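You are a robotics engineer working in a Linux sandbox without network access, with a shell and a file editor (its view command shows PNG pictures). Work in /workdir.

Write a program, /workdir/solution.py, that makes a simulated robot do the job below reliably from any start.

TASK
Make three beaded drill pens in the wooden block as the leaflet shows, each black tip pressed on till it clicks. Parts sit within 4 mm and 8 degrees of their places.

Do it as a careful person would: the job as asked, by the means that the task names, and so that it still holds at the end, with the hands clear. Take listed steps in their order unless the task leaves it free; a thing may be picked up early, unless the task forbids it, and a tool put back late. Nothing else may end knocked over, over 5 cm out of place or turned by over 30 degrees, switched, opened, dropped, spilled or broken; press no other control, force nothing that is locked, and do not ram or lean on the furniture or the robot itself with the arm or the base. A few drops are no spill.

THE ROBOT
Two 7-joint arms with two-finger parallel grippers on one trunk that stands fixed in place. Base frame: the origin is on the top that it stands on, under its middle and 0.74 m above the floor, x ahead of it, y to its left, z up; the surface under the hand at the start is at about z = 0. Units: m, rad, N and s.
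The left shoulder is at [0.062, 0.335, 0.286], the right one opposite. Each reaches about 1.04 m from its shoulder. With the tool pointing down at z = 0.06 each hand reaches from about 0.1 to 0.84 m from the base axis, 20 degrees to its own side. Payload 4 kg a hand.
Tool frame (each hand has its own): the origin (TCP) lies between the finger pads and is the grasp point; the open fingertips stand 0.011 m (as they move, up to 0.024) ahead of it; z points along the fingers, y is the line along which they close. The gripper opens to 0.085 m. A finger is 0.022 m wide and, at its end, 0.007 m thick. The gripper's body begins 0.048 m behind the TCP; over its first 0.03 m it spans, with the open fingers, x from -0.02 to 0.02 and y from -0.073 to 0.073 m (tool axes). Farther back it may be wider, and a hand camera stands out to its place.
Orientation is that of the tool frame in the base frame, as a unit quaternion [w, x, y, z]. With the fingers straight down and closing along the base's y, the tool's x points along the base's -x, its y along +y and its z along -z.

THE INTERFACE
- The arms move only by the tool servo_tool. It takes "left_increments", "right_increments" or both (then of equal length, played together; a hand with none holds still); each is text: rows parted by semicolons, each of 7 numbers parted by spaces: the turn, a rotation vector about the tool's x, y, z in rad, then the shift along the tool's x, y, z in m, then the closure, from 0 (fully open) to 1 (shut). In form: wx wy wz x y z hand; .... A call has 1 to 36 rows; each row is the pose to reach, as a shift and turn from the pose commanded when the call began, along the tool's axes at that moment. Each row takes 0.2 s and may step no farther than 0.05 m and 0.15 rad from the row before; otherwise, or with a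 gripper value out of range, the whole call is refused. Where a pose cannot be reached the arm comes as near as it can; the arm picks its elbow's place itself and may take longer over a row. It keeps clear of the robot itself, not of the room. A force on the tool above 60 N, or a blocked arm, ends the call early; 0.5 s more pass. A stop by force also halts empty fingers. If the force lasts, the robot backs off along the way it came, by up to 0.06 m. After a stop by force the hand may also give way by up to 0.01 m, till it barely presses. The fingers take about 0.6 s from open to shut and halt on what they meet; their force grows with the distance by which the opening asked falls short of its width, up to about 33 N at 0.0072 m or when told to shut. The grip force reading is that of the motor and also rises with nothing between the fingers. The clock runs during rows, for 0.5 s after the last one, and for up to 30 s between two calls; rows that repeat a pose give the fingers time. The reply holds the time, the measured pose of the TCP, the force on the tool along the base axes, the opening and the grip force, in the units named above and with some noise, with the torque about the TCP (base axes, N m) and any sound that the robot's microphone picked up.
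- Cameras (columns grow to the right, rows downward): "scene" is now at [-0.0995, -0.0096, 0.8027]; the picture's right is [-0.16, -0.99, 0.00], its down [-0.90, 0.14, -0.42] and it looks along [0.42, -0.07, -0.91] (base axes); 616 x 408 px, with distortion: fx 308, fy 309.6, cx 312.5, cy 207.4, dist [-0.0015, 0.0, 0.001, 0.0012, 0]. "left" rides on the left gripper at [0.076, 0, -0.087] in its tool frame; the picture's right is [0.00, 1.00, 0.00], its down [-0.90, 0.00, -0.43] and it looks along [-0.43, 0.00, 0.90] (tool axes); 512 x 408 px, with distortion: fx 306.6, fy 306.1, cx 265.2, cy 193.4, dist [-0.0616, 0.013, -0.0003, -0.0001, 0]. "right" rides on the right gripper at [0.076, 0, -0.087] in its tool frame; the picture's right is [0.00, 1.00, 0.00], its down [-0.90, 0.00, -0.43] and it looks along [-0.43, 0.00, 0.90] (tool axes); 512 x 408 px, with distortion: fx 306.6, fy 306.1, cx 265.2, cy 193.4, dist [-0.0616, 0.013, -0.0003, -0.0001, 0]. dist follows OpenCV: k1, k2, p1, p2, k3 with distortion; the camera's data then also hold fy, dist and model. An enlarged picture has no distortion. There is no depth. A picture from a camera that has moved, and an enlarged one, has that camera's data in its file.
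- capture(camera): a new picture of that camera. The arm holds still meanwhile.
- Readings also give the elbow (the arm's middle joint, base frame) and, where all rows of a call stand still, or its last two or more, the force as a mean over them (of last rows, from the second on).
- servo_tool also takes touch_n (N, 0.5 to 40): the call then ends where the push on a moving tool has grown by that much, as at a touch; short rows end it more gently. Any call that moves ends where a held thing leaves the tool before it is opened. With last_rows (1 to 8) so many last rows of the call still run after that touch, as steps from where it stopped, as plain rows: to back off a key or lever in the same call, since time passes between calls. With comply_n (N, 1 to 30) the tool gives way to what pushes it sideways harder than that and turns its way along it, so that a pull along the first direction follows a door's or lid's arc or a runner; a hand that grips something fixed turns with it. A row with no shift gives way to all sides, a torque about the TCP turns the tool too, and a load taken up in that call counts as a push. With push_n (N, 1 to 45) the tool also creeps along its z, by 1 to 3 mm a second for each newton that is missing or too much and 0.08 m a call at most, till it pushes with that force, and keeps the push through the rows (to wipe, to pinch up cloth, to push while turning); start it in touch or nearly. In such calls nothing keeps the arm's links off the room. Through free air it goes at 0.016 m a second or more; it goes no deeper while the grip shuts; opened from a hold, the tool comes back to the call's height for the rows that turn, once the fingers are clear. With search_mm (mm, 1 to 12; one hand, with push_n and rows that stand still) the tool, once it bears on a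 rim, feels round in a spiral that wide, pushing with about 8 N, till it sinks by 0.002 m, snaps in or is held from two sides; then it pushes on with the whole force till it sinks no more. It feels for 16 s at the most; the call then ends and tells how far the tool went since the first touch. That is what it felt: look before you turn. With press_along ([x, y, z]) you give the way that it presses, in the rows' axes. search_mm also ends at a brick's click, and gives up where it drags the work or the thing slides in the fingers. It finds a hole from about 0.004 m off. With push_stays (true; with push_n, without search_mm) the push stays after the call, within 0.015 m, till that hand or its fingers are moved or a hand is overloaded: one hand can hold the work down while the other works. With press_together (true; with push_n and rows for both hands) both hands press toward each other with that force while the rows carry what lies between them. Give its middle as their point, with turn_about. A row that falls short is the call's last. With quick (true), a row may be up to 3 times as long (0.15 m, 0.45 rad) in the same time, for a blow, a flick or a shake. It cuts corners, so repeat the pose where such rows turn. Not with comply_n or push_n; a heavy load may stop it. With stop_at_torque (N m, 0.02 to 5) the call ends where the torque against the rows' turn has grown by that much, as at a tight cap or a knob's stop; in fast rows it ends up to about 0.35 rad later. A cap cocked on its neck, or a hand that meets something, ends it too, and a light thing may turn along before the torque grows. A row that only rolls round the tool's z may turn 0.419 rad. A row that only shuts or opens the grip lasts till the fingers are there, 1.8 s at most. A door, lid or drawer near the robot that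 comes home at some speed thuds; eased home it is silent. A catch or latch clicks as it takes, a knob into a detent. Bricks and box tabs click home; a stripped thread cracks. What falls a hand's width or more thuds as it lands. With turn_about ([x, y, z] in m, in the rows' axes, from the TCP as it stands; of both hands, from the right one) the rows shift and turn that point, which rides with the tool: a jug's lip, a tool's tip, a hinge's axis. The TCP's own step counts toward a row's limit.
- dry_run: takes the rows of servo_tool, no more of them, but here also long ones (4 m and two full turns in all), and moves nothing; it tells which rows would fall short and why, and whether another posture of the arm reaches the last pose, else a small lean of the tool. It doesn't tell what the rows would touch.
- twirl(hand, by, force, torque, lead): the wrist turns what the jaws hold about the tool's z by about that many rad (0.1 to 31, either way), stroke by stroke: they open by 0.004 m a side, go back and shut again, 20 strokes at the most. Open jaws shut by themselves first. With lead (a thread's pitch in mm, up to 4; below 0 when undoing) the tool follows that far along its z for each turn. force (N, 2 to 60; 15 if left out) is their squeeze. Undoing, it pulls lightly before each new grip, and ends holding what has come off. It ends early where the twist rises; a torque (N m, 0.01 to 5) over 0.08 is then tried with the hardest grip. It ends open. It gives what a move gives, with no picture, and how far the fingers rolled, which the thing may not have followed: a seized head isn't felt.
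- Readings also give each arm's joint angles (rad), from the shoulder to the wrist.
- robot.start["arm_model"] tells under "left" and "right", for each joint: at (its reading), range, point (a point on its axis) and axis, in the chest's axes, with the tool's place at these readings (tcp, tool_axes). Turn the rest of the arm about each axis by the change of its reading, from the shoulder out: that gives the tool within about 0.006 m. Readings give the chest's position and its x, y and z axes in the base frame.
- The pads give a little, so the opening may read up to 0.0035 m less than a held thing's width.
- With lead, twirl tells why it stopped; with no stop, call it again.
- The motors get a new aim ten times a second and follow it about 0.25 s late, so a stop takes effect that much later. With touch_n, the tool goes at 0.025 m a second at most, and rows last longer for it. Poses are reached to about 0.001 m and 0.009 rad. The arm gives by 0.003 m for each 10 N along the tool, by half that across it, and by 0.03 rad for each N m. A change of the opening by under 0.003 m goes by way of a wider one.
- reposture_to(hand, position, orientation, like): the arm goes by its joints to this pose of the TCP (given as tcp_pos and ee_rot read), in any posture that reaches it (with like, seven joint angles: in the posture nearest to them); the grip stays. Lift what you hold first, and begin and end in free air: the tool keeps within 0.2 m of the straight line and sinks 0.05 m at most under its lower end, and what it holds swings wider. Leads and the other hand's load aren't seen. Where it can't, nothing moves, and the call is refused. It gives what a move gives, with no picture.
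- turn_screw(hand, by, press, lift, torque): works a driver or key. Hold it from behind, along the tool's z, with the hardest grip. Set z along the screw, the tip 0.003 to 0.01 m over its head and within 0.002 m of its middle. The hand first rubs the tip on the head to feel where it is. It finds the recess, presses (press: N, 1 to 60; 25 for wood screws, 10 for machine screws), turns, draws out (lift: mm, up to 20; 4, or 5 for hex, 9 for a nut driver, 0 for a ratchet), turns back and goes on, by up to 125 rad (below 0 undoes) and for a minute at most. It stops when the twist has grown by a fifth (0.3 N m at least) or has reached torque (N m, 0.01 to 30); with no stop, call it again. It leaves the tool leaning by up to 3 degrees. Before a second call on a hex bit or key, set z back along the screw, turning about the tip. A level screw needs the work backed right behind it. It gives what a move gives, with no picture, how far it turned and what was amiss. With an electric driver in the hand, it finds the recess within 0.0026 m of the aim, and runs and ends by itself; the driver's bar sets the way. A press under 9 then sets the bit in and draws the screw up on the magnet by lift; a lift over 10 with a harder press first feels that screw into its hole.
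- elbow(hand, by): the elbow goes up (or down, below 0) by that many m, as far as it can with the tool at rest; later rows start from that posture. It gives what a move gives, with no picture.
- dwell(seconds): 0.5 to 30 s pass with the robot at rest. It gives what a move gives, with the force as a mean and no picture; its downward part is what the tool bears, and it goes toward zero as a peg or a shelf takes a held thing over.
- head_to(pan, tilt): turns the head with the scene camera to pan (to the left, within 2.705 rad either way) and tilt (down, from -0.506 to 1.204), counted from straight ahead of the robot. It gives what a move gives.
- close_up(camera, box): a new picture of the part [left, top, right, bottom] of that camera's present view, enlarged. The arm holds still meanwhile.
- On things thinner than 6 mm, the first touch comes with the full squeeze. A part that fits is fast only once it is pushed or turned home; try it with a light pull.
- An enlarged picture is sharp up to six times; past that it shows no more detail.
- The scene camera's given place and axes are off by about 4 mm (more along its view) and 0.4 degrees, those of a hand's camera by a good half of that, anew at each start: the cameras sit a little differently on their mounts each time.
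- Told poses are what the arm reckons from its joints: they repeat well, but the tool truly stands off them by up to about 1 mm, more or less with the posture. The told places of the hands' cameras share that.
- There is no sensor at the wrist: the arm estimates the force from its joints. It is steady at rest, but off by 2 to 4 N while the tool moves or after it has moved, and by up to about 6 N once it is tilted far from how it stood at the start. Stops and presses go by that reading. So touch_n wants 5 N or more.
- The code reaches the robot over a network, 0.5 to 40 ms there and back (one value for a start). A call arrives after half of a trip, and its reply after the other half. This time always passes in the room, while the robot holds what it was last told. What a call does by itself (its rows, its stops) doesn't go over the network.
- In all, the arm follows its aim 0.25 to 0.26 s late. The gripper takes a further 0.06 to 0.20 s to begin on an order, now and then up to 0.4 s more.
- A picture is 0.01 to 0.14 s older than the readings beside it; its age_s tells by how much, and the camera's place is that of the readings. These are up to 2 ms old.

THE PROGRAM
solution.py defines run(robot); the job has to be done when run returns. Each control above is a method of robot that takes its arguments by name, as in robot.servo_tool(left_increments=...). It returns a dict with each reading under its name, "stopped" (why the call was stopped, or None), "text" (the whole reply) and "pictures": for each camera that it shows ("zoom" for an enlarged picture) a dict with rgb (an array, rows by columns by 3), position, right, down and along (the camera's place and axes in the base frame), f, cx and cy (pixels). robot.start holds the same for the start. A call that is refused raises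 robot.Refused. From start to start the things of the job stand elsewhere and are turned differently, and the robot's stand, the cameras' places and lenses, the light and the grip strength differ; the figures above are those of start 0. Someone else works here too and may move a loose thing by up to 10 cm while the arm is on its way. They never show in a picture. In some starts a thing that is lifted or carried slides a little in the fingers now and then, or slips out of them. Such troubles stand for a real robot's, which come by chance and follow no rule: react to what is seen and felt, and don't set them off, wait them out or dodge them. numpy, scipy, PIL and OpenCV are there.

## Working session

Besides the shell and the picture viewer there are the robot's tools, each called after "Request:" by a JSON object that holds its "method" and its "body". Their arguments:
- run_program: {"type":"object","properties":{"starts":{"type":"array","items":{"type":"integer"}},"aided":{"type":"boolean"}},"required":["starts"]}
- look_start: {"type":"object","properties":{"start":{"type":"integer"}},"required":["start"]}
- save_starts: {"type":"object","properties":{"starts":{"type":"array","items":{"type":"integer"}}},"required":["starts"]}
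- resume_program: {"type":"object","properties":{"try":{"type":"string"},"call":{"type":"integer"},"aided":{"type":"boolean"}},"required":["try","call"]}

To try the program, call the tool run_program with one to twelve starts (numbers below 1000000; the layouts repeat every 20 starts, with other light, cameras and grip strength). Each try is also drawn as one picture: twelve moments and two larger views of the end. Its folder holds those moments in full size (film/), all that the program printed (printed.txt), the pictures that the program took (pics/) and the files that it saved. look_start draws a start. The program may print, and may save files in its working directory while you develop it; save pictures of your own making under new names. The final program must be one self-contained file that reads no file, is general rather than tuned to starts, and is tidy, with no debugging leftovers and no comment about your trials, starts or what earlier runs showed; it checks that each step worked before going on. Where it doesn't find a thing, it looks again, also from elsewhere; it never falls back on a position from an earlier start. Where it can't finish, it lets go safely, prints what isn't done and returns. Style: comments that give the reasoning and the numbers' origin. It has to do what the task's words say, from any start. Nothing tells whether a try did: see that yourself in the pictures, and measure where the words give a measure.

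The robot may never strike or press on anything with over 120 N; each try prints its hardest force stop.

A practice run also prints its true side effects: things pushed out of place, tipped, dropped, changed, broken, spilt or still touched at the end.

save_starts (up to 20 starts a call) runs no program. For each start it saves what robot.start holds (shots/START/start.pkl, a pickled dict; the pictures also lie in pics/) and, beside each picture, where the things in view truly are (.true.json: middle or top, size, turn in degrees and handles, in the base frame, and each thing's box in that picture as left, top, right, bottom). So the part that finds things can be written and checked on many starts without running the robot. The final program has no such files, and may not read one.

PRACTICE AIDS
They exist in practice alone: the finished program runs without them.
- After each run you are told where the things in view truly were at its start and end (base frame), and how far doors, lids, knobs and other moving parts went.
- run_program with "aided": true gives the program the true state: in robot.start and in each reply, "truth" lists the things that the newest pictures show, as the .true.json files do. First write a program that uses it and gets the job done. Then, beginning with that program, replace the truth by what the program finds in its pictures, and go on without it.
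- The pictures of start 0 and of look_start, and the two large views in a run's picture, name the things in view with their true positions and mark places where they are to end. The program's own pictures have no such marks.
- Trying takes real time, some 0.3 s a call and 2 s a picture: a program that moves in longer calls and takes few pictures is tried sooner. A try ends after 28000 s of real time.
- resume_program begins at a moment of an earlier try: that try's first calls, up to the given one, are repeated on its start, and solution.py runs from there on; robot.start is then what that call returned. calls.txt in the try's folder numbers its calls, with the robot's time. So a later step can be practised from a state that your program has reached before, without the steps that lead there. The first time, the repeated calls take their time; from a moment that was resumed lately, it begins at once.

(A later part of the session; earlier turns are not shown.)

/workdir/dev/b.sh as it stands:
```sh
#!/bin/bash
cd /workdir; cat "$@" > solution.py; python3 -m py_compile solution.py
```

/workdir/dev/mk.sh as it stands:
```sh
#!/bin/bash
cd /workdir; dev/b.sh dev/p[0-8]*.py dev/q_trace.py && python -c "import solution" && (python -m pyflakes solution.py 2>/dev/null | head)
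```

Request:
{"method": "run_program", "body": {"starts": [0,1,2,3,4,5,8,13]}}

```text
start 0: the program ran to its end; ended at 754 s after 603 calls; force stops 0; side effects: none; picture: runs/015_start0/film.png
truly, at the start (base frame, m): silver pen barrel middle [0.286, 0.275, 0.034], turned 90.0 degrees; lilac pen grip middle [0.086, 0.166, 0.017], turned -54.0 degrees; red bead middle [0.453, -0.026, 0.017], turned -158.0 degrees; orange bead middle [0.401, -0.334, 0.016], turned 102.0 degrees; yellow bead middle [0.188, 0.011, 0.008], turned -10.0 degrees; silver pen barrel middle [0.286, 0.215, 0.034], turned 90.0 degrees; lilac pen grip middle [0.404, 0.202, 0.026], turned 116.0 degrees; green bead middle [0.374, -0.118, 0.017], turned -35.0 degrees; teal bead middle [0.234, -0.224, 0.016], turned 14.0 degrees; blue bead middle [0.452, -0.1, 0.017], turned -24.0 degrees; silver pen barrel middle [0.286, 0.155, 0.034], turned 90.0 degrees; lilac pen grip middle [0.421, 0.355, 0.026], turned 168.0 degrees; purple bead middle [0.143, -0.265, 0.008], turned -125.0 degrees; pink bead middle [0.402, 0.042, 0.016], turned -179.0 degrees; white bead middle [0.424, 0.076, 0.017], turned 164.0 degrees; black placer tip middle [0.379, -0.253, 0.021], turned -96.0 degrees
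truly, at the end (base frame, m): silver pen barrel middle [0.315, -0.07, 0.078], turned 66.0 degrees; lilac pen grip middle [0.315, -0.07, 0.069], turned -61.0 degrees; red bead middle [0.315, 0.061, 0.095], turned -149.0 degrees; orange bead middle [0.316, 0.061, 0.109], turned -179.0 degrees; yellow bead middle [0.316, 0.061, 0.123], turned 1.0 degrees; silver pen barrel middle [0.315, -0.005, 0.078], turned 65.0 degrees; lilac pen grip middle [0.315, -0.005, 0.069], turned 52.0 degrees; green bead middle [0.316, -0.004, 0.095], turned -26.0 degrees; teal bead middle [0.315, -0.004, 0.109], turned 90.0 degrees; blue bead middle [0.315, -0.004, 0.123], turned 2.0 degrees; silver pen barrel middle [0.315, 0.06, 0.078], turned 49.0 degrees; lilac pen grip middle [0.315, 0.06, 0.069], turned 119.0 degrees; purple bead middle [0.315, -0.07, 0.095], turned -118.0 degrees; pink bead middle [0.316, -0.07, 0.109], turned -179.0 degrees; white bead middle [0.315, -0.07, 0.123], turned 154.0 degrees; black placer tip middle [0.315, 0.06, 0.142], turned -90.0 degrees
Pen 1, silver barrel: the silver barrel can't be brought to its place as it is held.
Pen 1, red bead: the fingers shut on 8 mm, not on the part.

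start 1: the program ran to its end; ended at 809 s after 586 calls; force stops 0; side effects: none; picture: runs/015_start1/film.png
truly, at the start (base frame, m): silver pen barrel middle [0.236, 0.225, 0.034], turned 90.0 degrees; lilac pen grip middle [0.324, 0.09, 0.026], turned 145.0 degrees; red bead middle [0.138, -0.203, 0.008], turned 95.0 degrees; orange bead middle [0.408, -0.122, 0.016], turned -56.0 degrees; yellow bead middle [0.348, -0.179, 0.017], turned -35.0 degrees; silver pen barrel middle [0.236, 0.165, 0.034], turned 90.0 degrees; lilac pen grip middle [0.396, 0.184, 0.026], turned -58.0 degrees; green bead middle [0.18, -0.013, 0.017], turned 8.0 degrees; teal bead middle [0.355, -0.005, 0.016], turned 23.0 degrees; blue bead middle [0.383, -0.339, 0.017], turned -7.0 degrees; silver pen barrel middle [0.236, 0.105, 0.034], turned 90.0 degrees; lilac pen grip middle [0.371, 0.363, 0.017], turned 164.0 degrees; purple bead middle [0.414, -0.216, 0.017], turned 63.0 degrees; pink bead middle [0.135, -0.245, 0.007], turned -2.0 degrees; white bead middle [0.183, -0.314, 0.017], turned 98.0 degrees; black placer tip middle [0.387, -0.374, 0.021], turned -70.0 degrees
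truly, at the end (base frame, m): lilac pen grip middle [0.265, 0.011, 0.069], turned 136.0 degrees; red bead middle [0.265, 0.011, 0.095], turned 121.0 degrees; orange bead middle [0.265, 0.011, 0.109], turned -45.0 degrees; yellow bead middle [0.265, 0.011, 0.123], turned -56.0 degrees; lilac pen grip middle [0.265, -0.055, 0.069], turned -72.0 degrees; green bead middle [0.265, -0.054, 0.095], turned 33.0 degrees; teal bead middle [0.265, -0.054, 0.109], turned 46.0 degrees; blue bead middle [0.265, -0.054, 0.123], turned 3.0 degrees; lilac pen grip middle [0.266, -0.12, 0.069], turned -88.0 degrees; purple bead middle [0.266, -0.119, 0.095], turned 91.0 degrees; pink bead middle [0.265, -0.12, 0.109], turned 0.0 degrees; white bead middle [0.266, -0.12, 0.123], turned 90.0 degrees; black placer tip middle [0.265, -0.12, 0.142], turned -90.0 degrees; black placer tip middle [0.265, -0.055, 0.143], turned -90.0 degrees; black placer tip middle [0.265, 0.01, 0.143], turned -89.0 degrees; pink t-shirt middle [0.264, 0.485, 0.036], its own corners (two of the hem, then the upper outer ends) [[0.257, 0.549, 0.005], [0.244, 0.517, 0.006], [0.282, 0.407, 0.005], [0.232, 0.563, 0.006]], the middle of its top edge [0.296, 0.545, 0.037], 20% lying open
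Pen 3, silver barrel: the silver barrel can't be brought to its place as it is held.
Pen 3, silver barrel: the silver barrel is out of reach.
Pen 3, silver barrel: the silver barrel is out of reach.

start 2: the program ran to its end; ended at 1107 s after 611 calls; force stops 0; side effects: none; picture: runs/015_start2/film.png
truly, at the start (base frame, m): silver pen barrel middle [0.236, 0.425, 0.034], turned 90.0 degrees; lilac pen grip middle [0.387, 0.416, 0.026], turned -130.0 degrees; red bead middle [0.383, 0.078, 0.017], turned -165.0 degrees; orange bead middle [0.33, 0.043, 0.016], turned -107.0 degrees; yellow bead middle [0.227, -0.105, 0.017], turned -46.0 degrees; silver pen barrel middle [0.236, 0.365, 0.034], turned 90.0 degrees; lilac pen grip middle [0.368, 0.296, 0.026], turned -59.0 degrees; green bead middle [0.402, 0.027, 0.017], turned 16.0 degrees; teal bead middle [0.409, -0.215, 0.016], turned 97.0 degrees; blue bead middle [0.14, -0.118, 0.008], turned -138.0 degrees; silver pen barrel middle [0.236, 0.305, 0.034], turned 90.0 degrees; lilac pen grip middle [0.328, 0.403, 0.026], turned -90.0 degrees; purple bead middle [0.371, 0.191, 0.017], turned 50.0 degrees; pink bead middle [0.127, 0.271, 0.007], turned 111.0 degrees; white bead middle [0.15, 0.057, 0.008], turned 45.0 degrees; black placer tip middle [0.175, -0.27, 0.012], turned -36.0 degrees
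truly, at the end (base frame, m): lilac pen grip middle [0.387, 0.416, 0.026], turned -130.0 degrees; red bead middle [0.383, 0.078, 0.017], turned -165.0 degrees; orange bead middle [0.33, 0.043, 0.016], turned -107.0 degrees; yellow bead middle [0.227, -0.105, 0.017], turned -46.0 degrees; silver pen barrel middle [0.265, 0.21, 0.078], turned 89.0 degrees; lilac pen grip middle [0.368, 0.296, 0.026], turned -59.0 degrees; green bead middle [0.265, 0.144, 0.095], turned 34.0 degrees; teal bead middle [0.265, 0.144, 0.109], turned 135.0 degrees; blue bead middle [0.265, 0.144, 0.123], turned -117.0 degrees; silver pen barrel middle [0.276, 0.35, 0.034], turned -90.0 degrees; lilac pen grip middle [0.265, 0.144, 0.069], turned -77.0 degrees; purple bead middle [0.371, 0.191, 0.017], turned 50.0 degrees; pink bead middle [0.127, 0.271, 0.007], turned 111.0 degrees; white bead middle [0.15, 0.057, 0.008], turned 45.0 degrees; black placer tip middle [0.175, -0.27, 0.012], turned -36.0 degrees; black placer tip middle [0.265, 0.145, 0.143], turned -90.0 degrees
Pen 1, silver barrel: the pen isn't where it was.
Then the silver barrel doesn't show between the fingers.
Pen 1, silver barrel: reposture_to was refused: it found no way there; nothing moved.
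Pen 1, silver barrel: the pen isn't where it was.
Then the silver barrel can't be brought to its place as it is held.
Pen 1, silver barrel: there is no room to take hold of the silver barrel.
Pen 3, silver barrel: there is no room to take hold of the silver barrel.
Pen 3, silver barrel: the silver part is never where it was seen.
Pen 3, silver barrel: the silver barrel is out of reach.
Pen 3, silver barrel: the silver barrel is out of reach.
Pen 3, silver barrel: the silver barrel is out of reach.
Pen 3, silver barrel: the silver barrel is out of reach.
Pen 3, silver barrel: the silver barrel is out of reach.
Not done: pen 1 from the left lacks its silver barrel, lilac grip, red bead, orange bead, yellow bead, black tip
Not done: pen 3 from the left lacks its silver barrel, lilac grip, purple bead, pink bead, white bead, black tip

start 3: the program ran to its end; ended at 944 s after 655 calls; force stops 0; side effects: none; picture: runs/015_start3/film.png
truly, at the start (base frame, m): silver pen barrel middle [0.286, 0.225, 0.034], turned 90.0 degrees; lilac pen grip middle [0.468, 0.362, 0.014], turned 131.0 degrees; red bead middle [0.467, -0.152, 0.017], turned 113.0 degrees; orange bead middle [0.46, 0.094, 0.016], turned -20.0 degrees; yellow bead middle [0.441, -0.087, 0.017], turned -157.0 degrees; silver pen barrel middle [0.286, 0.165, 0.034], turned 90.0 degrees; lilac pen grip middle [0.421, 0.054, 0.026], turned 133.0 degrees; green bead middle [0.234, -0.335, 0.017], turned 48.0 degrees; teal bead middle [0.186, -0.27, 0.007], turned -133.0 degrees; blue bead middle [0.474, -0.046, 0.017], turned 45.0 degrees; silver pen barrel middle [0.286, 0.105, 0.034], turned 90.0 degrees; lilac pen grip middle [0.463, 0.233, 0.026], turned 49.0 degrees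; purple bead middle [0.203, -0.136, 0.008], turned 94.0 degrees; pink bead middle [0.354, -0.35, 0.016], turned 148.0 degrees; white bead middle [0.205, -0.201, 0.008], turned 62.0 degrees; black placer tip middle [0.437, -0.421, 0.021], turned 94.0 degrees
truly, at the end (base frame, m): silver pen barrel middle [0.315, -0.12, 0.078], turned 66.0 degrees; lilac pen grip middle [0.315, -0.119, 0.069], turned 38.0 degrees; red bead middle [0.315, 0.01, 0.095], turned 120.0 degrees; orange bead middle [0.315, 0.01, 0.109], turned -45.0 degrees; yellow bead middle [0.315, 0.01, 0.123], turned -120.0 degrees; silver pen barrel middle [0.315, -0.055, 0.078], turned 55.0 degrees; lilac pen grip middle [0.315, 0.01, 0.069], turned 142.0 degrees; green bead middle [0.316, -0.054, 0.095], turned 60.0 degrees; teal bead middle [0.315, -0.054, 0.109], turned -89.0 degrees; blue bead middle [0.315, -0.054, 0.123], turned 59.0 degrees; silver pen barrel middle [0.315, 0.01, 0.078], turned 56.0 degrees; lilac pen grip middle [0.315, -0.055, 0.069], turned 105.0 degrees; purple bead middle [0.315, -0.119, 0.095], turned -56.0 degrees; pink bead middle [0.315, -0.12, 0.109], turned 135.0 degrees; white bead middle [0.315, -0.12, 0.123], turned 91.0 degrees; black placer tip middle [0.315, -0.055, 0.143], turned 89.0 degrees
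Pen 3, black tip: there is no room to take hold of the black tip.
Pen 3, black tip: there is no room to take hold of the black tip.
Pen 3, black tip: there is no room to take hold of the black tip.
Pen 3, black tip: there is no room to take hold of the black tip.
Pen 3, black tip: there is no room to take hold of the black tip.
Pen 3, black tip: there is no room to take hold of the black tip.
Pen 3, black tip: there is no room to take hold of the black tip.
Not done: pen 3 from the left lacks its black tip

start 4: the program ran to its end; ended at 1384 s after 876 calls; force stops 0; side effects: none; picture: runs/015_start4/film.png
truly, at the start (base frame, m): silver pen barrel middle [0.286, 0.375, 0.034], turned 90.0 degrees; lilac pen grip middle [0.164, 0.249, 0.017], turned -175.0 degrees; red bead middle [0.386, -0.241, 0.017], turned -155.0 degrees; orange bead middle [0.47, 0.244, 0.016], turned -74.0 degrees; yellow bead middle [0.293, -0.244, 0.017], turned 155.0 degrees; silver pen barrel middle [0.286, 0.315, 0.034], turned 90.0 degrees; lilac pen grip middle [0.474, 0.287, 0.026], turned -52.0 degrees; green bead middle [0.448, -0.318, 0.008], turned -150.0 degrees; teal bead middle [0.354, -0.319, 0.007], turned -140.0 degrees; blue bead middle [0.461, -0.026, 0.017], turned -16.0 degrees; silver pen barrel middle [0.286, 0.255, 0.034], turned 90.0 degrees; lilac pen grip middle [0.407, 0.414, 0.026], turned -132.0 degrees; purple bead middle [0.192, -0.137, 0.008], turned 90.0 degrees; pink bead middle [0.459, -0.16, 0.016], turned 96.0 degrees; white bead middle [0.41, 0.064, 0.017], turned 96.0 degrees; black placer tip middle [0.347, -0.136, 0.021], turned -139.0 degrees
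truly, at the end (base frame, m): silver pen barrel middle [0.315, 0.03, 0.078], turned -111.0 degrees; lilac pen grip middle [0.164, 0.249, 0.017], turned -175.0 degrees; red bead middle [0.386, -0.241, 0.017], turned -155.0 degrees; orange bead middle [0.47, 0.244, 0.016], turned -74.0 degrees; yellow bead middle [0.293, -0.244, 0.017], turned 155.0 degrees; silver pen barrel middle [0.341, 0.219, 0.015], turned -122.0 degrees; lilac pen grip middle [0.474, 0.287, 0.026], turned -52.0 degrees; green bead middle [0.448, -0.318, 0.008], turned -150.0 degrees; teal bead middle [0.354, -0.319, 0.007], turned -140.0 degrees; blue bead middle [0.461, -0.026, 0.017], turned -16.0 degrees; silver pen barrel middle [0.31, 0.255, 0.034], turned -62.0 degrees; lilac pen grip middle [0.315, 0.03, 0.069], turned 180.0 degrees; purple bead middle [0.315, 0.03, 0.095], turned 32.0 degrees; pink bead middle [0.315, 0.03, 0.109], turned 135.0 degrees; white bead middle [0.315, 0.03, 0.123], turned 91.0 degrees; black placer tip middle [0.315, 0.03, 0.143], turned -90.0 degrees
Pen 1, silver barrel: the silver barrel doesn't show between the fingers.
Pen 1, silver barrel: the pen isn't where it was.
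Pen 1, silver barrel: the silver barrel can't be brought to its place as it is held.
Pen 1, silver barrel: the pen isn't where it was.
Pen 1, silver barrel: the pen isn't where it was.
Pen 1, silver barrel: the pen isn't where it was.
Pen 2, silver barrel: the fingers shut on 10 mm, not on the part.
Pen 2, silver barrel: the fingers met something on their way to the part.
Pen 2, silver barrel: there is no room to take hold of the silver barrel.
Pen 2, silver barrel: there is no room to take hold of the silver barrel.
Pen 2, silver barrel: the fingers shut on 10 mm, not on the part.
Pen 2, silver barrel: the fingers met something on their way to the part.
Pen 2, silver barrel: there is no room to take hold of the silver barrel.
Pen 3, silver barrel: there is no room to take hold of the silver barrel.
Not done: pen 1 from the left lacks its silver barrel, lilac grip, red bead, orange bead, yellow bead, black tip
Not done: pen 2 from the left lacks its silver barrel, lilac grip, green bead, teal bead, blue bead, black tip

start 5: the program ran to its end; ended at 845 s after 603 calls; force stops 0; side effects: none; picture: runs/015_start5/film.png
truly, at the start (base frame, m): silver pen barrel middle [0.286, 0.275, 0.034], turned 90.0 degrees; lilac pen grip middle [0.383, 0.331, 0.026], turned 179.0 degrees; red bead middle [0.227, -0.34, 0.017], turned 167.0 degrees; orange bead middle [0.305, -0.288, 0.016], turned -171.0 degrees; yellow bead middle [0.361, -0.282, 0.017], turned 101.0 degrees; silver pen barrel middle [0.286, 0.215, 0.034], turned 90.0 degrees; lilac pen grip middle [0.384, 0.148, 0.026], turned 90.0 degrees; green bead middle [0.206, -0.028, 0.008], turned -139.0 degrees; teal bead middle [0.207, -0.234, 0.009], turned -133.0 degrees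; blue bead middle [0.213, -0.42, 0.008], turned -12.0 degrees; silver pen barrel middle [0.286, 0.155, 0.034], turned 90.0 degrees; lilac pen grip middle [0.452, 0.198, 0.026], turned 118.0 degrees; purple bead middle [0.442, 0.046, 0.017], turned -168.0 degrees; pink bead middle [0.44, -0.146, 0.016], turned 138.0 degrees; white bead middle [0.471, -0.216, 0.017], turned 160.0 degrees; black placer tip middle [0.154, 0.023, 0.012], turned 143.0 degrees
truly, at the end (base frame, m): silver pen barrel middle [0.315, -0.07, 0.078], turned 67.0 degrees; lilac pen grip middle [0.315, -0.005, 0.069], turned -144.0 degrees; red bead middle [0.315, 0.06, 0.095], turned 146.0 degrees; orange bead middle [0.315, 0.061, 0.109], turned 180.0 degrees; yellow bead middle [0.315, 0.061, 0.123], turned 88.0 degrees; silver pen barrel middle [0.315, -0.005, 0.078], turned 64.0 degrees; lilac pen grip middle [0.315, 0.06, 0.069], turned 112.0 degrees; green bead middle [0.315, -0.005, 0.095], turned -120.0 degrees; teal bead middle [0.315, -0.005, 0.109], turned -133.0 degrees; blue bead middle [0.315, -0.005, 0.123], turned -61.0 degrees; silver pen barrel middle [0.315, 0.06, 0.078], turned 53.0 degrees; lilac pen grip middle [0.315, -0.07, 0.069], turned 40.0 degrees; purple bead middle [0.316, -0.07, 0.095], turned -180.0 degrees; pink bead middle [0.316, -0.07, 0.109], turned 135.0 degrees; white bead middle [0.315, -0.07, 0.123], turned -147.0 degrees; black placer tip middle [0.315, -0.005, 0.143], turned 91.0 degrees
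Pen 2, blue bead: there is no room to take hold of the blue bead.

start 8: the program ran to its end; ended at 670 s after 537 calls; force stops 0; side effects: none; picture: runs/015_start8/film.png
truly, at the start (base frame, m): silver pen barrel middle [0.286, 0.275, 0.034], turned 90.0 degrees; lilac pen grip middle [0.222, 0.377, 0.026], turned -143.0 degrees; red bead middle [0.47, -0.125, 0.017], turned -43.0 degrees; orange bead middle [0.218, -0.254, 0.016], turned 8.0 degrees; yellow bead middle [0.406, -0.065, 0.017], turned -10.0 degrees; silver pen barrel middle [0.286, 0.215, 0.034], turned 90.0 degrees; lilac pen grip middle [0.233, 0.339, 0.026], turned 23.0 degrees; green bead middle [0.465, -0.323, 0.017], turned 80.0 degrees; teal bead middle [0.439, -0.211, 0.016], turned 65.0 degrees; blue bead middle [0.335, -0.158, 0.017], turned 132.0 degrees; silver pen barrel middle [0.286, 0.155, 0.034], turned 90.0 degrees; lilac pen grip middle [0.495, 0.11, 0.008], turned 102.0 degrees; purple bead middle [0.364, -0.311, 0.017], turned 14.0 degrees; pink bead middle [0.15, -0.227, 0.007], turned 54.0 degrees; white bead middle [0.404, -0.005, 0.017], turned 2.0 degrees; black placer tip middle [0.216, -0.086, 0.021], turned 129.0 degrees
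truly, at the end (base frame, m): lilac pen grip middle [0.315, -0.005, 0.069], turned -123.0 degrees; red bead middle [0.316, 0.06, 0.095], turned -34.0 degrees; orange bead middle [0.316, 0.06, 0.109], turned 46.0 degrees; yellow bead middle [0.316, 0.06, 0.123], turned 3.0 degrees; silver pen barrel middle [0.315, -0.005, 0.078], turned 67.0 degrees; lilac pen grip middle [0.315, 0.061, 0.069], turned 73.0 degrees; green bead middle [0.315, -0.005, 0.095], turned 91.0 degrees; teal bead middle [0.316, -0.005, 0.109], turned 90.0 degrees; blue bead middle [0.316, -0.005, 0.123], turned 124.0 degrees; lilac pen grip middle [0.315, -0.07, 0.069], turned 83.0 degrees; purple bead middle [0.315, -0.07, 0.095], turned 31.0 degrees; pink bead middle [0.315, -0.07, 0.109], turned 90.0 degrees; white bead middle [0.315, -0.07, 0.123], turned -4.0 degrees; black placer tip middle [0.315, 0.06, 0.143], turned 89.0 degrees; black placer tip middle [0.315, -0.07, 0.142], turned 90.0 degrees; black placer tip middle [0.315, -0.005, 0.142], turned 90.0 degrees

start 13: the program ran to its end; ended at 1229 s after 658 calls; force stops 0; side effects: none; picture: runs/015_start13/film.png
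truly, at the start (base frame, m): silver pen barrel middle [0.286, 0.375, 0.034], turned 90.0 degrees; red bead middle [0.485, 0.032, 0.008], turned 23.0 degrees; orange bead middle [0.253, -0.203, 0.016], turned 54.0 degrees; yellow bead middle [0.38, -0.119, 0.017], turned -43.0 degrees; silver pen barrel middle [0.286, 0.315, 0.034], turned 90.0 degrees; lilac pen grip middle [0.421, 0.513, 0.017], turned 121.0 degrees; green bead middle [0.424, -0.293, 0.017], turned 120.0 degrees; teal bead middle [0.447, -0.099, 0.016], turned -79.0 degrees; blue bead middle [0.175, 0.052, 0.008], turned -50.0 degrees; silver pen barrel middle [0.286, 0.255, 0.034], turned 90.0 degrees; lilac pen grip middle [0.236, 0.169, 0.026], turned 160.0 degrees; purple bead middle [0.182, -0.35, 0.008], turned 96.0 degrees; pink bead middle [0.224, 0.128, 0.016], turned -157.0 degrees; white bead middle [0.139, 0.063, 0.008], turned 106.0 degrees; black placer tip middle [0.162, -0.032, 0.012], turned 71.0 degrees; black placer tip middle [0.416, -0.041, 0.021], turned 52.0 degrees
truly, at the end (base frame, m): silver pen barrel middle [0.359, 0.098, 0.078], turned 57.0 degrees; lilac pen grip middle [0.122, 0.42, 0.017], turned -29.0 degrees; red bead middle [0.345, 0.227, 0.095], turned 20.0 degrees; orange bead middle [0.345, 0.227, 0.109], turned 126.0 degrees; yellow bead middle [0.345, 0.227, 0.123], turned -8.0 degrees; silver pen barrel middle [0.352, 0.163, 0.078], turned 55.0 degrees; lilac pen grip middle [0.417, 0.535, 0.008], turned 90.0 degrees; green bead middle [0.431, -0.262, 0.017], turned 119.0 degrees; teal bead middle [0.456, -0.068, 0.016], turned -80.0 degrees; blue bead middle [0.175, 0.052, 0.008], turned -50.0 degrees; lilac pen grip middle [0.345, 0.227, 0.069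], turned 151.0 degrees; purple bead middle [0.182, -0.35, 0.008], turned 96.0 degrees; pink bead middle [0.236, 0.161, 0.016], turned -158.0 degrees; white bead middle [0.139, 0.063, 0.008], turned 106.0 degrees; black placer tip middle [0.162, -0.032, 0.012], turned 71.0 degrees; black placer tip middle [0.345, 0.227, 0.143], turned 97.0 degrees
Pen 1, silver barrel: the silver barrel can't be brought to its place as it is held.
Pen 2, lilac grip: there is no room to take hold of the lilac grip.
Pen 2, lilac grip: there is no room to take hold of the lilac grip.
Pen 2, lilac grip: there is no room to take hold of the lilac grip.
Pen 2, lilac grip: there is no room to take hold of the lilac grip.
Pen 2, lilac grip: there is no room to take hold of the lilac grip.
Pen 2, lilac grip: there is no room to take hold of the lilac grip.
Pen 2, lilac grip: there is no room to take hold of the lilac grip.
Pen 3, lilac grip: there is no room to take hold of the lilac grip.
Pen 3, lilac grip: there is no room to take hold of the lilac grip.
Pen 3, lilac grip: there is no room to take hold of the lilac grip.
Pen 3, lilac grip: there is no room to take hold of the lilac grip.
Pen 3, lilac grip: there is no room to take hold of the lilac grip.
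Pen 3, lilac grip: there is no room to take hold of the lilac grip.
Pen 3, lilac grip: there is no room to take hold of the lilac grip.
Not done: pen 2 from the left lacks its lilac grip, green bead, teal bead, blue bead, black tip
Not done: pen 3 from the left lacks its lilac grip, purple bead, pink bead, white bead, black tip
```

```bash
cd /workdir
python dev/sum.py 015 | cut -c1-170 | awk '/^##/{n=0} n++<22'
```

```text
## 015_start0 added 18 753.9 END real 1254 grip 28 LAY 0 looks 0
   61.4 !! TROUBLE in carry - the silver barrel can't be brought to its place as it is held (call 38)
   64.4    fit#8 measure_hold barrel n=45 score 0.53 mm [5.8 0.2 5.8] deg [-0.3 -2.9 -0. ]
   68.2    fit#10 measure_hold barrel n=45 score 0.46 mm [1.  0.4 0.1] deg [ 0.2 -0.6 -0. ]
   330.4 !! TROUBLE in grasp - the fingers shut on 8 mm, not on the part (call 246)
## 015_start1 added 18 809.5 END real 1400 grip 24 LAY 0 looks 4
   97.4    fit#13 measure_hold barrel n=45 score 0.49 mm [ 1.1 -0.9  6.7] deg [ 0.1 -1.4  0. ]
   108.6    fit#16 look_on_pen barrel n=7 score 0.51 mm [ 0.1 -0.6 -5.5] deg [ 0.2 -0.1 -0. ]
   125.7 !! TROUBLE in carry - the silver barrel can't be brought to its place as it is held (call 87)
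   127.8    fit#19 measure_hold barrel n=1 score 0.40 mm [ 0.7 -0.9 -0.4] deg [0.5 0.6 0. ]
   127.8    fit#20 measure_hold barrel n=45 score 0.36 mm [-0.4 -0.4  2.4] deg [ 0.   3.3 -0. ]
   215.9 !! TROUBLE in reach_for - the silver barrel is out of reach (call 122)
   243.6 !! TROUBLE in reach_for - the silver barrel is out of reach (call 130)
   311.0    fit#32 measure_hold barrel n=45 score 0.45 mm [ 3.8 -0.1  6.5] deg [ 0.1 -1.1 -0. ]
   322.5    fit#35 look_on_pen barrel n=7 score 0.45 mm [-0.2 -0.3 -3.1] deg [ 0. -0.  0.]
   774.3 look_on_pen rise 2.2 yaw -0.3
## 015_start2 added 6 1106.5 END real 2143 grip 28 LAY 3 looks 11
   63.5    fit#8 measure_hold barrel n=45 score 0.47 mm [ 1.4 -1.5 -6.9] deg [-0.5  0.6  0. ]
   105.3    fit#12 measure_hold barrel n=45 score 0.44 mm [ 5.2 -1.6 -6.2] deg [0.2 6.2 0. ]
   105.3    fit#13 measure_pen block n=1 score 0.22 mm [ 0.3 -1.8 -0. ] deg [-0.  -0.  -0.1]
   105.3 !! TROUBLE in put_on_pen - the pen isn't where it was (call 69)
   113.6    fit#14 measure_hold barrel n=1 score 0.30 mm [-1.5  1.6  0.1] deg [-0.  -0.1  0. ]
   113.6    fit#15 measure_hold barrel n=45 score 0.34 mm [ 2.9  0.6 -1.7] deg [-1.1  4.7 -0. ]
   113.6 !! TROUBLE in set_down - the silver barrel doesn't show between the fingers (call 74)
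   158.6 inspect False sil[275, 346, 44]L:0.43 [13s cpu]
   190.3 inspect False sil[194, 456, 14]L:0.38 [11s cpu]
   243.1    fit#27 measure_hold barrel n=45 score 0.40 mm [ 1.3 -1.1 -3.5] deg [-1.1 -0.  -0. ]
   267.6 !! TROUBLE in carry - reposture_to was refused: it found no way there; nothing moved (call 145)
   270.8    fit#31 measure_hold barrel n=45 score 0.48 mm [ 2.7 -1.4  4.9] deg [  0.2 -11.8   0. ]
   346.9    fit#36 measure_hold barrel n=1 score 0.39 mm [ 1.  -1.6 -0.4] deg [-0.4 -0.1  0. ]
   346.9    fit#37 measure_hold barrel n=45 score 0.40 mm [ 4.3 -1.4 -4.4] deg [-0.  5. -0.]
   346.9    fit#38 measure_pen block n=1 score 0.19 mm [-3.9 -2.   0.1] deg [-0. -0.  0.]
   346.9 !! TROUBLE in put_on_pen - the pen isn't where it was (call 190)
   346.9 !! TROUBLE in carry - the silver barrel can't be brought to its place as it is held (call 190)
   401.2 !! TROUBLE in reach_for - there is no room to take hold of the silver barrel (call 217)
   468.9    fit#53 measure_hold barrel n=45 score 0.37 mm [ 1.3 -0.9  1.3] deg [-0.9 -0.2  0. ]
   544.1 inspect False sil[261, 358, 14]L:1.00 [4s cpu]
   560.4 !! TROUBLE in reach_for - there is no room to take hold of the silver barrel (call 301)
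## 015_start3 added 17 944.0 END real 1653 grip 18 LAY 1 looks 9
   144.3    fit#20 look_on_pen barrel n=7 score 0.53 mm [-0.3 -0.1 -0.1] deg [ 0. -0.  0.]
   342.5 look_on_pen rise -0.3 yaw -5.6
   707.3    fit#85 measure_pen other n=1 score 0.34 mm [-0.4  0.3 -0. ] deg [-0.2  0.  -0. ]
   730.8 !! TROUBLE in reach_for - there is no room to take hold of the black tip (call 536)
   760.3 !! TROUBLE in reach_for - there is no room to take hold of the black tip (call 552)
   789.4 !! TROUBLE in reach_for - there is no room to take hold of the black tip (call 568)
   825.8 inspect False bla[210, -373, 7]L:1.00
   837.0 !! TROUBLE in reach_for - there is no room to take hold of the black tip (call 590)
   865.0 !! TROUBLE in reach_for - there is no room to take hold of the black tip (call 606)
   893.5 !! TROUBLE in reach_for - there is no room to take hold of the black tip (call 622)
   922.1 inspect False bla[210, -373, 7]L:1.00
   927.6 !! TROUBLE in reach_for - there is no room to take hold of the black tip (call 644)
## 015_start4 added 6 1384.2 END real 2440 grip 35 LAY 5 looks 1
   67.5    fit#7 measure_hold barrel n=1 score 0.29 mm [ 1.3 -0.3  0.1] deg [ 0.2 -0.9 -0. ]
   67.5    fit#8 measure_hold barrel n=45 score 0.34 mm [ 6.8 -1.1 -2. ] deg [ 0.3  6.  -0. ]
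   67.5 !! TROUBLE in put_on_pen - the silver barrel doesn't show between the fingers (call 45)
   75.8    fit#9 measure_hold barrel n=1 score 0.31 mm [-0.5 -0.1  0.7] deg [-0.1 -0.8 -0. ]
   75.8    fit#10 measure_hold barrel n=45 score 0.33 mm [-0.2  0.4 -0.4] deg [ 0.4 -1.9  0. ]
   126.5    fit#15 measure_hold barrel n=1 score 0.36 mm [ 1.8 -1.2 -1.4] deg [-0.3 -0.1  0. ]
   126.5    fit#16 measure_hold barrel n=45 score 0.40 mm [ 0.2 -1.4 -1.6] deg [-0.5  7.3  0. ]
   126.5    fit#17 measure_pen block n=1 score 0.20 mm [-4.1 -1.   0.1] deg [0.  0.  0.2]
   126.5 !! TROUBLE in put_on_pen - the pen isn't where it was (call 88)
   134.6    fit#18 measure_hold barrel n=1 score 0.40 mm [-2.1  0.6  0.3] deg [-0.2 -0.3 -0. ]
   134.6    fit#19 measure_hold barrel n=45 score 0.48 mm [ 1.   0.3 -2.2] deg [-0.4  2.7  0. ]
   140.4    fit#20 measure_hold barrel n=1 score 0.37 mm [ 0.4 -0.1 -0.5] deg [-0.   0.7 -0. ]
   140.4    fit#21 measure_hold barrel n=45 score 0.36 mm [ 4.5  0.1 -3.5] deg [ 0.1  3.5 -0. ]
   199.5    fit#25 measure_hold barrel n=1 score 0.33 mm [ 1.6 -1.2 -0.8] deg [-0.5 -0.3 -0. ]
   199.5    fit#26 measure_hold barrel n=45 score 0.41 mm [ 5.3 -1.5 -3.3] deg [-0.9  8.9 -0. ]
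   199.5 !! TROUBLE in carry - the silver barrel can't be brought to its place as it is held (call 138)
   207.6    fit#27 measure_hold barrel n=1 score 0.35 mm [-1.7  0.7  0.7] deg [-0.  -0.3 -0. ]
   207.6    fit#28 measure_hold barrel n=45 score 0.37 mm [0.4 0.2 0.2] deg [-0.7  5.4  0. ]
   264.0    fit#33 measure_hold barrel n=1 score 0.38 mm [-0.5 -1.5 -1.1] deg [-0.2  1.9  0. ]
   264.0    fit#34 measure_hold barrel n=45 score 0.38 mm [ 2.6 -1.5 -3.5] deg [ 0.   7.3 -0. ]
   264.0    fit#35 measure_pen block n=1 score 0.18 mm [-4.  -0.6 -0. ] deg [ 0.  -0.   0.5]
## 015_start5 added 18 844.9 END real 1451 grip 20 LAY 1 looks 1
   346.5 look_on_pen rise 0.4 yaw -9.2
   527.1 !! TROUBLE in reach_for - there is no room to take hold of the blue bead (call 395)
## 015_start8 added 18 670.3 END real 1152 grip 30 LAY 0 looks 0
   407.8 inspect False tea[438, -210, 18]L:0.35
## 015_start13 added 8 1229.2 END real 2335 grip 36 LAY 2 looks 16
   60.5 !! TROUBLE in carry - the silver barrel can't be brought to its place as it is held (call 35)
   63.7    fit#8 measure_hold barrel n=45 score 0.33 mm [-1.  -0.2 -2.9] deg [1.3 3.4 0. ]
   123.8    fit#14 measure_hold barrel n=45 score 0.40 mm [-0.5 -0.8  1. ] deg [ 0.2 -2.3  0. ]
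   160.2    fit#20 measure_hold barrel n=45 score 0.51 mm [-2.8 -0.7 -1. ] deg [-0.1 11.4  0. ]
   192.3    fit#24 measure_hold barrel n=45 score 0.39 mm [ 4.4 -0.5 -2.5] deg [ 0.5  1.5 -0. ]
   233.7    fit#29 measure_hold barrel n=1 score 0.29 mm [ 0.3 -0.  -1.1] deg [-0.  -0.1  0. ]
   233.7    fit#30 measure_hold barrel n=45 score 0.39 mm [ 0.3 -0.2 -0.9] deg [ 0.2 -1.5 -0. ]
   238.1    fit#31 measure_hold barrel n=1 score 0.34 mm [-0.6  0.1  0.3] deg [ 0.2 -0.2  0. ]
   238.1    fit#32 measure_hold barrel n=45 score 0.34 mm [-0.2  0.1  0.5] deg [ 0.2  0.3 -0. ]
   244.4 lower short 6.3
   273.2    fit#35 measure_hold barrel n=1 score 0.38 mm [-0.5 -0.5  0.9] deg [ 0.4 -0.7  0. ]
   273.2    fit#36 measure_hold barrel n=45 score 0.40 mm [ 4.8 -0.5 -2.3] deg [ 0.4 -0.5  0. ]
   324.5 inspect False lil[420, 510, 18]L:0.43
   368.7 inspect False lil[126, 29, 12]L:0.27
   409.6 !! TROUBLE in reach_for - there is no room to take hold of the lilac grip (call 266)
   466.4 !! TROUBLE in reach_for - there is no room to take hold of the lilac grip (call 285)
   512.4 !! TROUBLE in reach_for - there is no room to take hold of the lilac grip (call 304)
   561.7 !! TROUBLE in reach_for - there is no room to take hold of the lilac grip (call 323)
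   616.6 !! TROUBLE in reach_for - there is no room to take hold of the lilac grip (call 342)
   665.3 !! TROUBLE in reach_for - there is no room to take hold of the lilac grip (call 361)
   718.4 !! TROUBLE in reach_for - there is no room to take hold of the lilac grip (call 380)
```

```bash
cd /workdir; wc -l dev/p*.py dev/q_trace.py; ls; ls runs 2>/dev/null | tail
```

```text
     9 dev/p0_head.py
    71 dev/p1_geom.py
   174 dev/p2_arm.py
   215 dev/p3_view.py
   195 dev/p4_kit.py
    33 dev/p4b_fingers.py
   185 dev/p5_motion.py
   268 dev/p6_plan.py
   205 dev/p7_find.py
   515 dev/p8_job.py
    77 dev/q_trace.py
  1947 total
__pycache__
dev
pics
runs
shots
solution.py
start0
013_start0
014_start0
015_start0
015_start1
015_start13
015_start2
015_start3
015_start4
015_start5
015_start8
```

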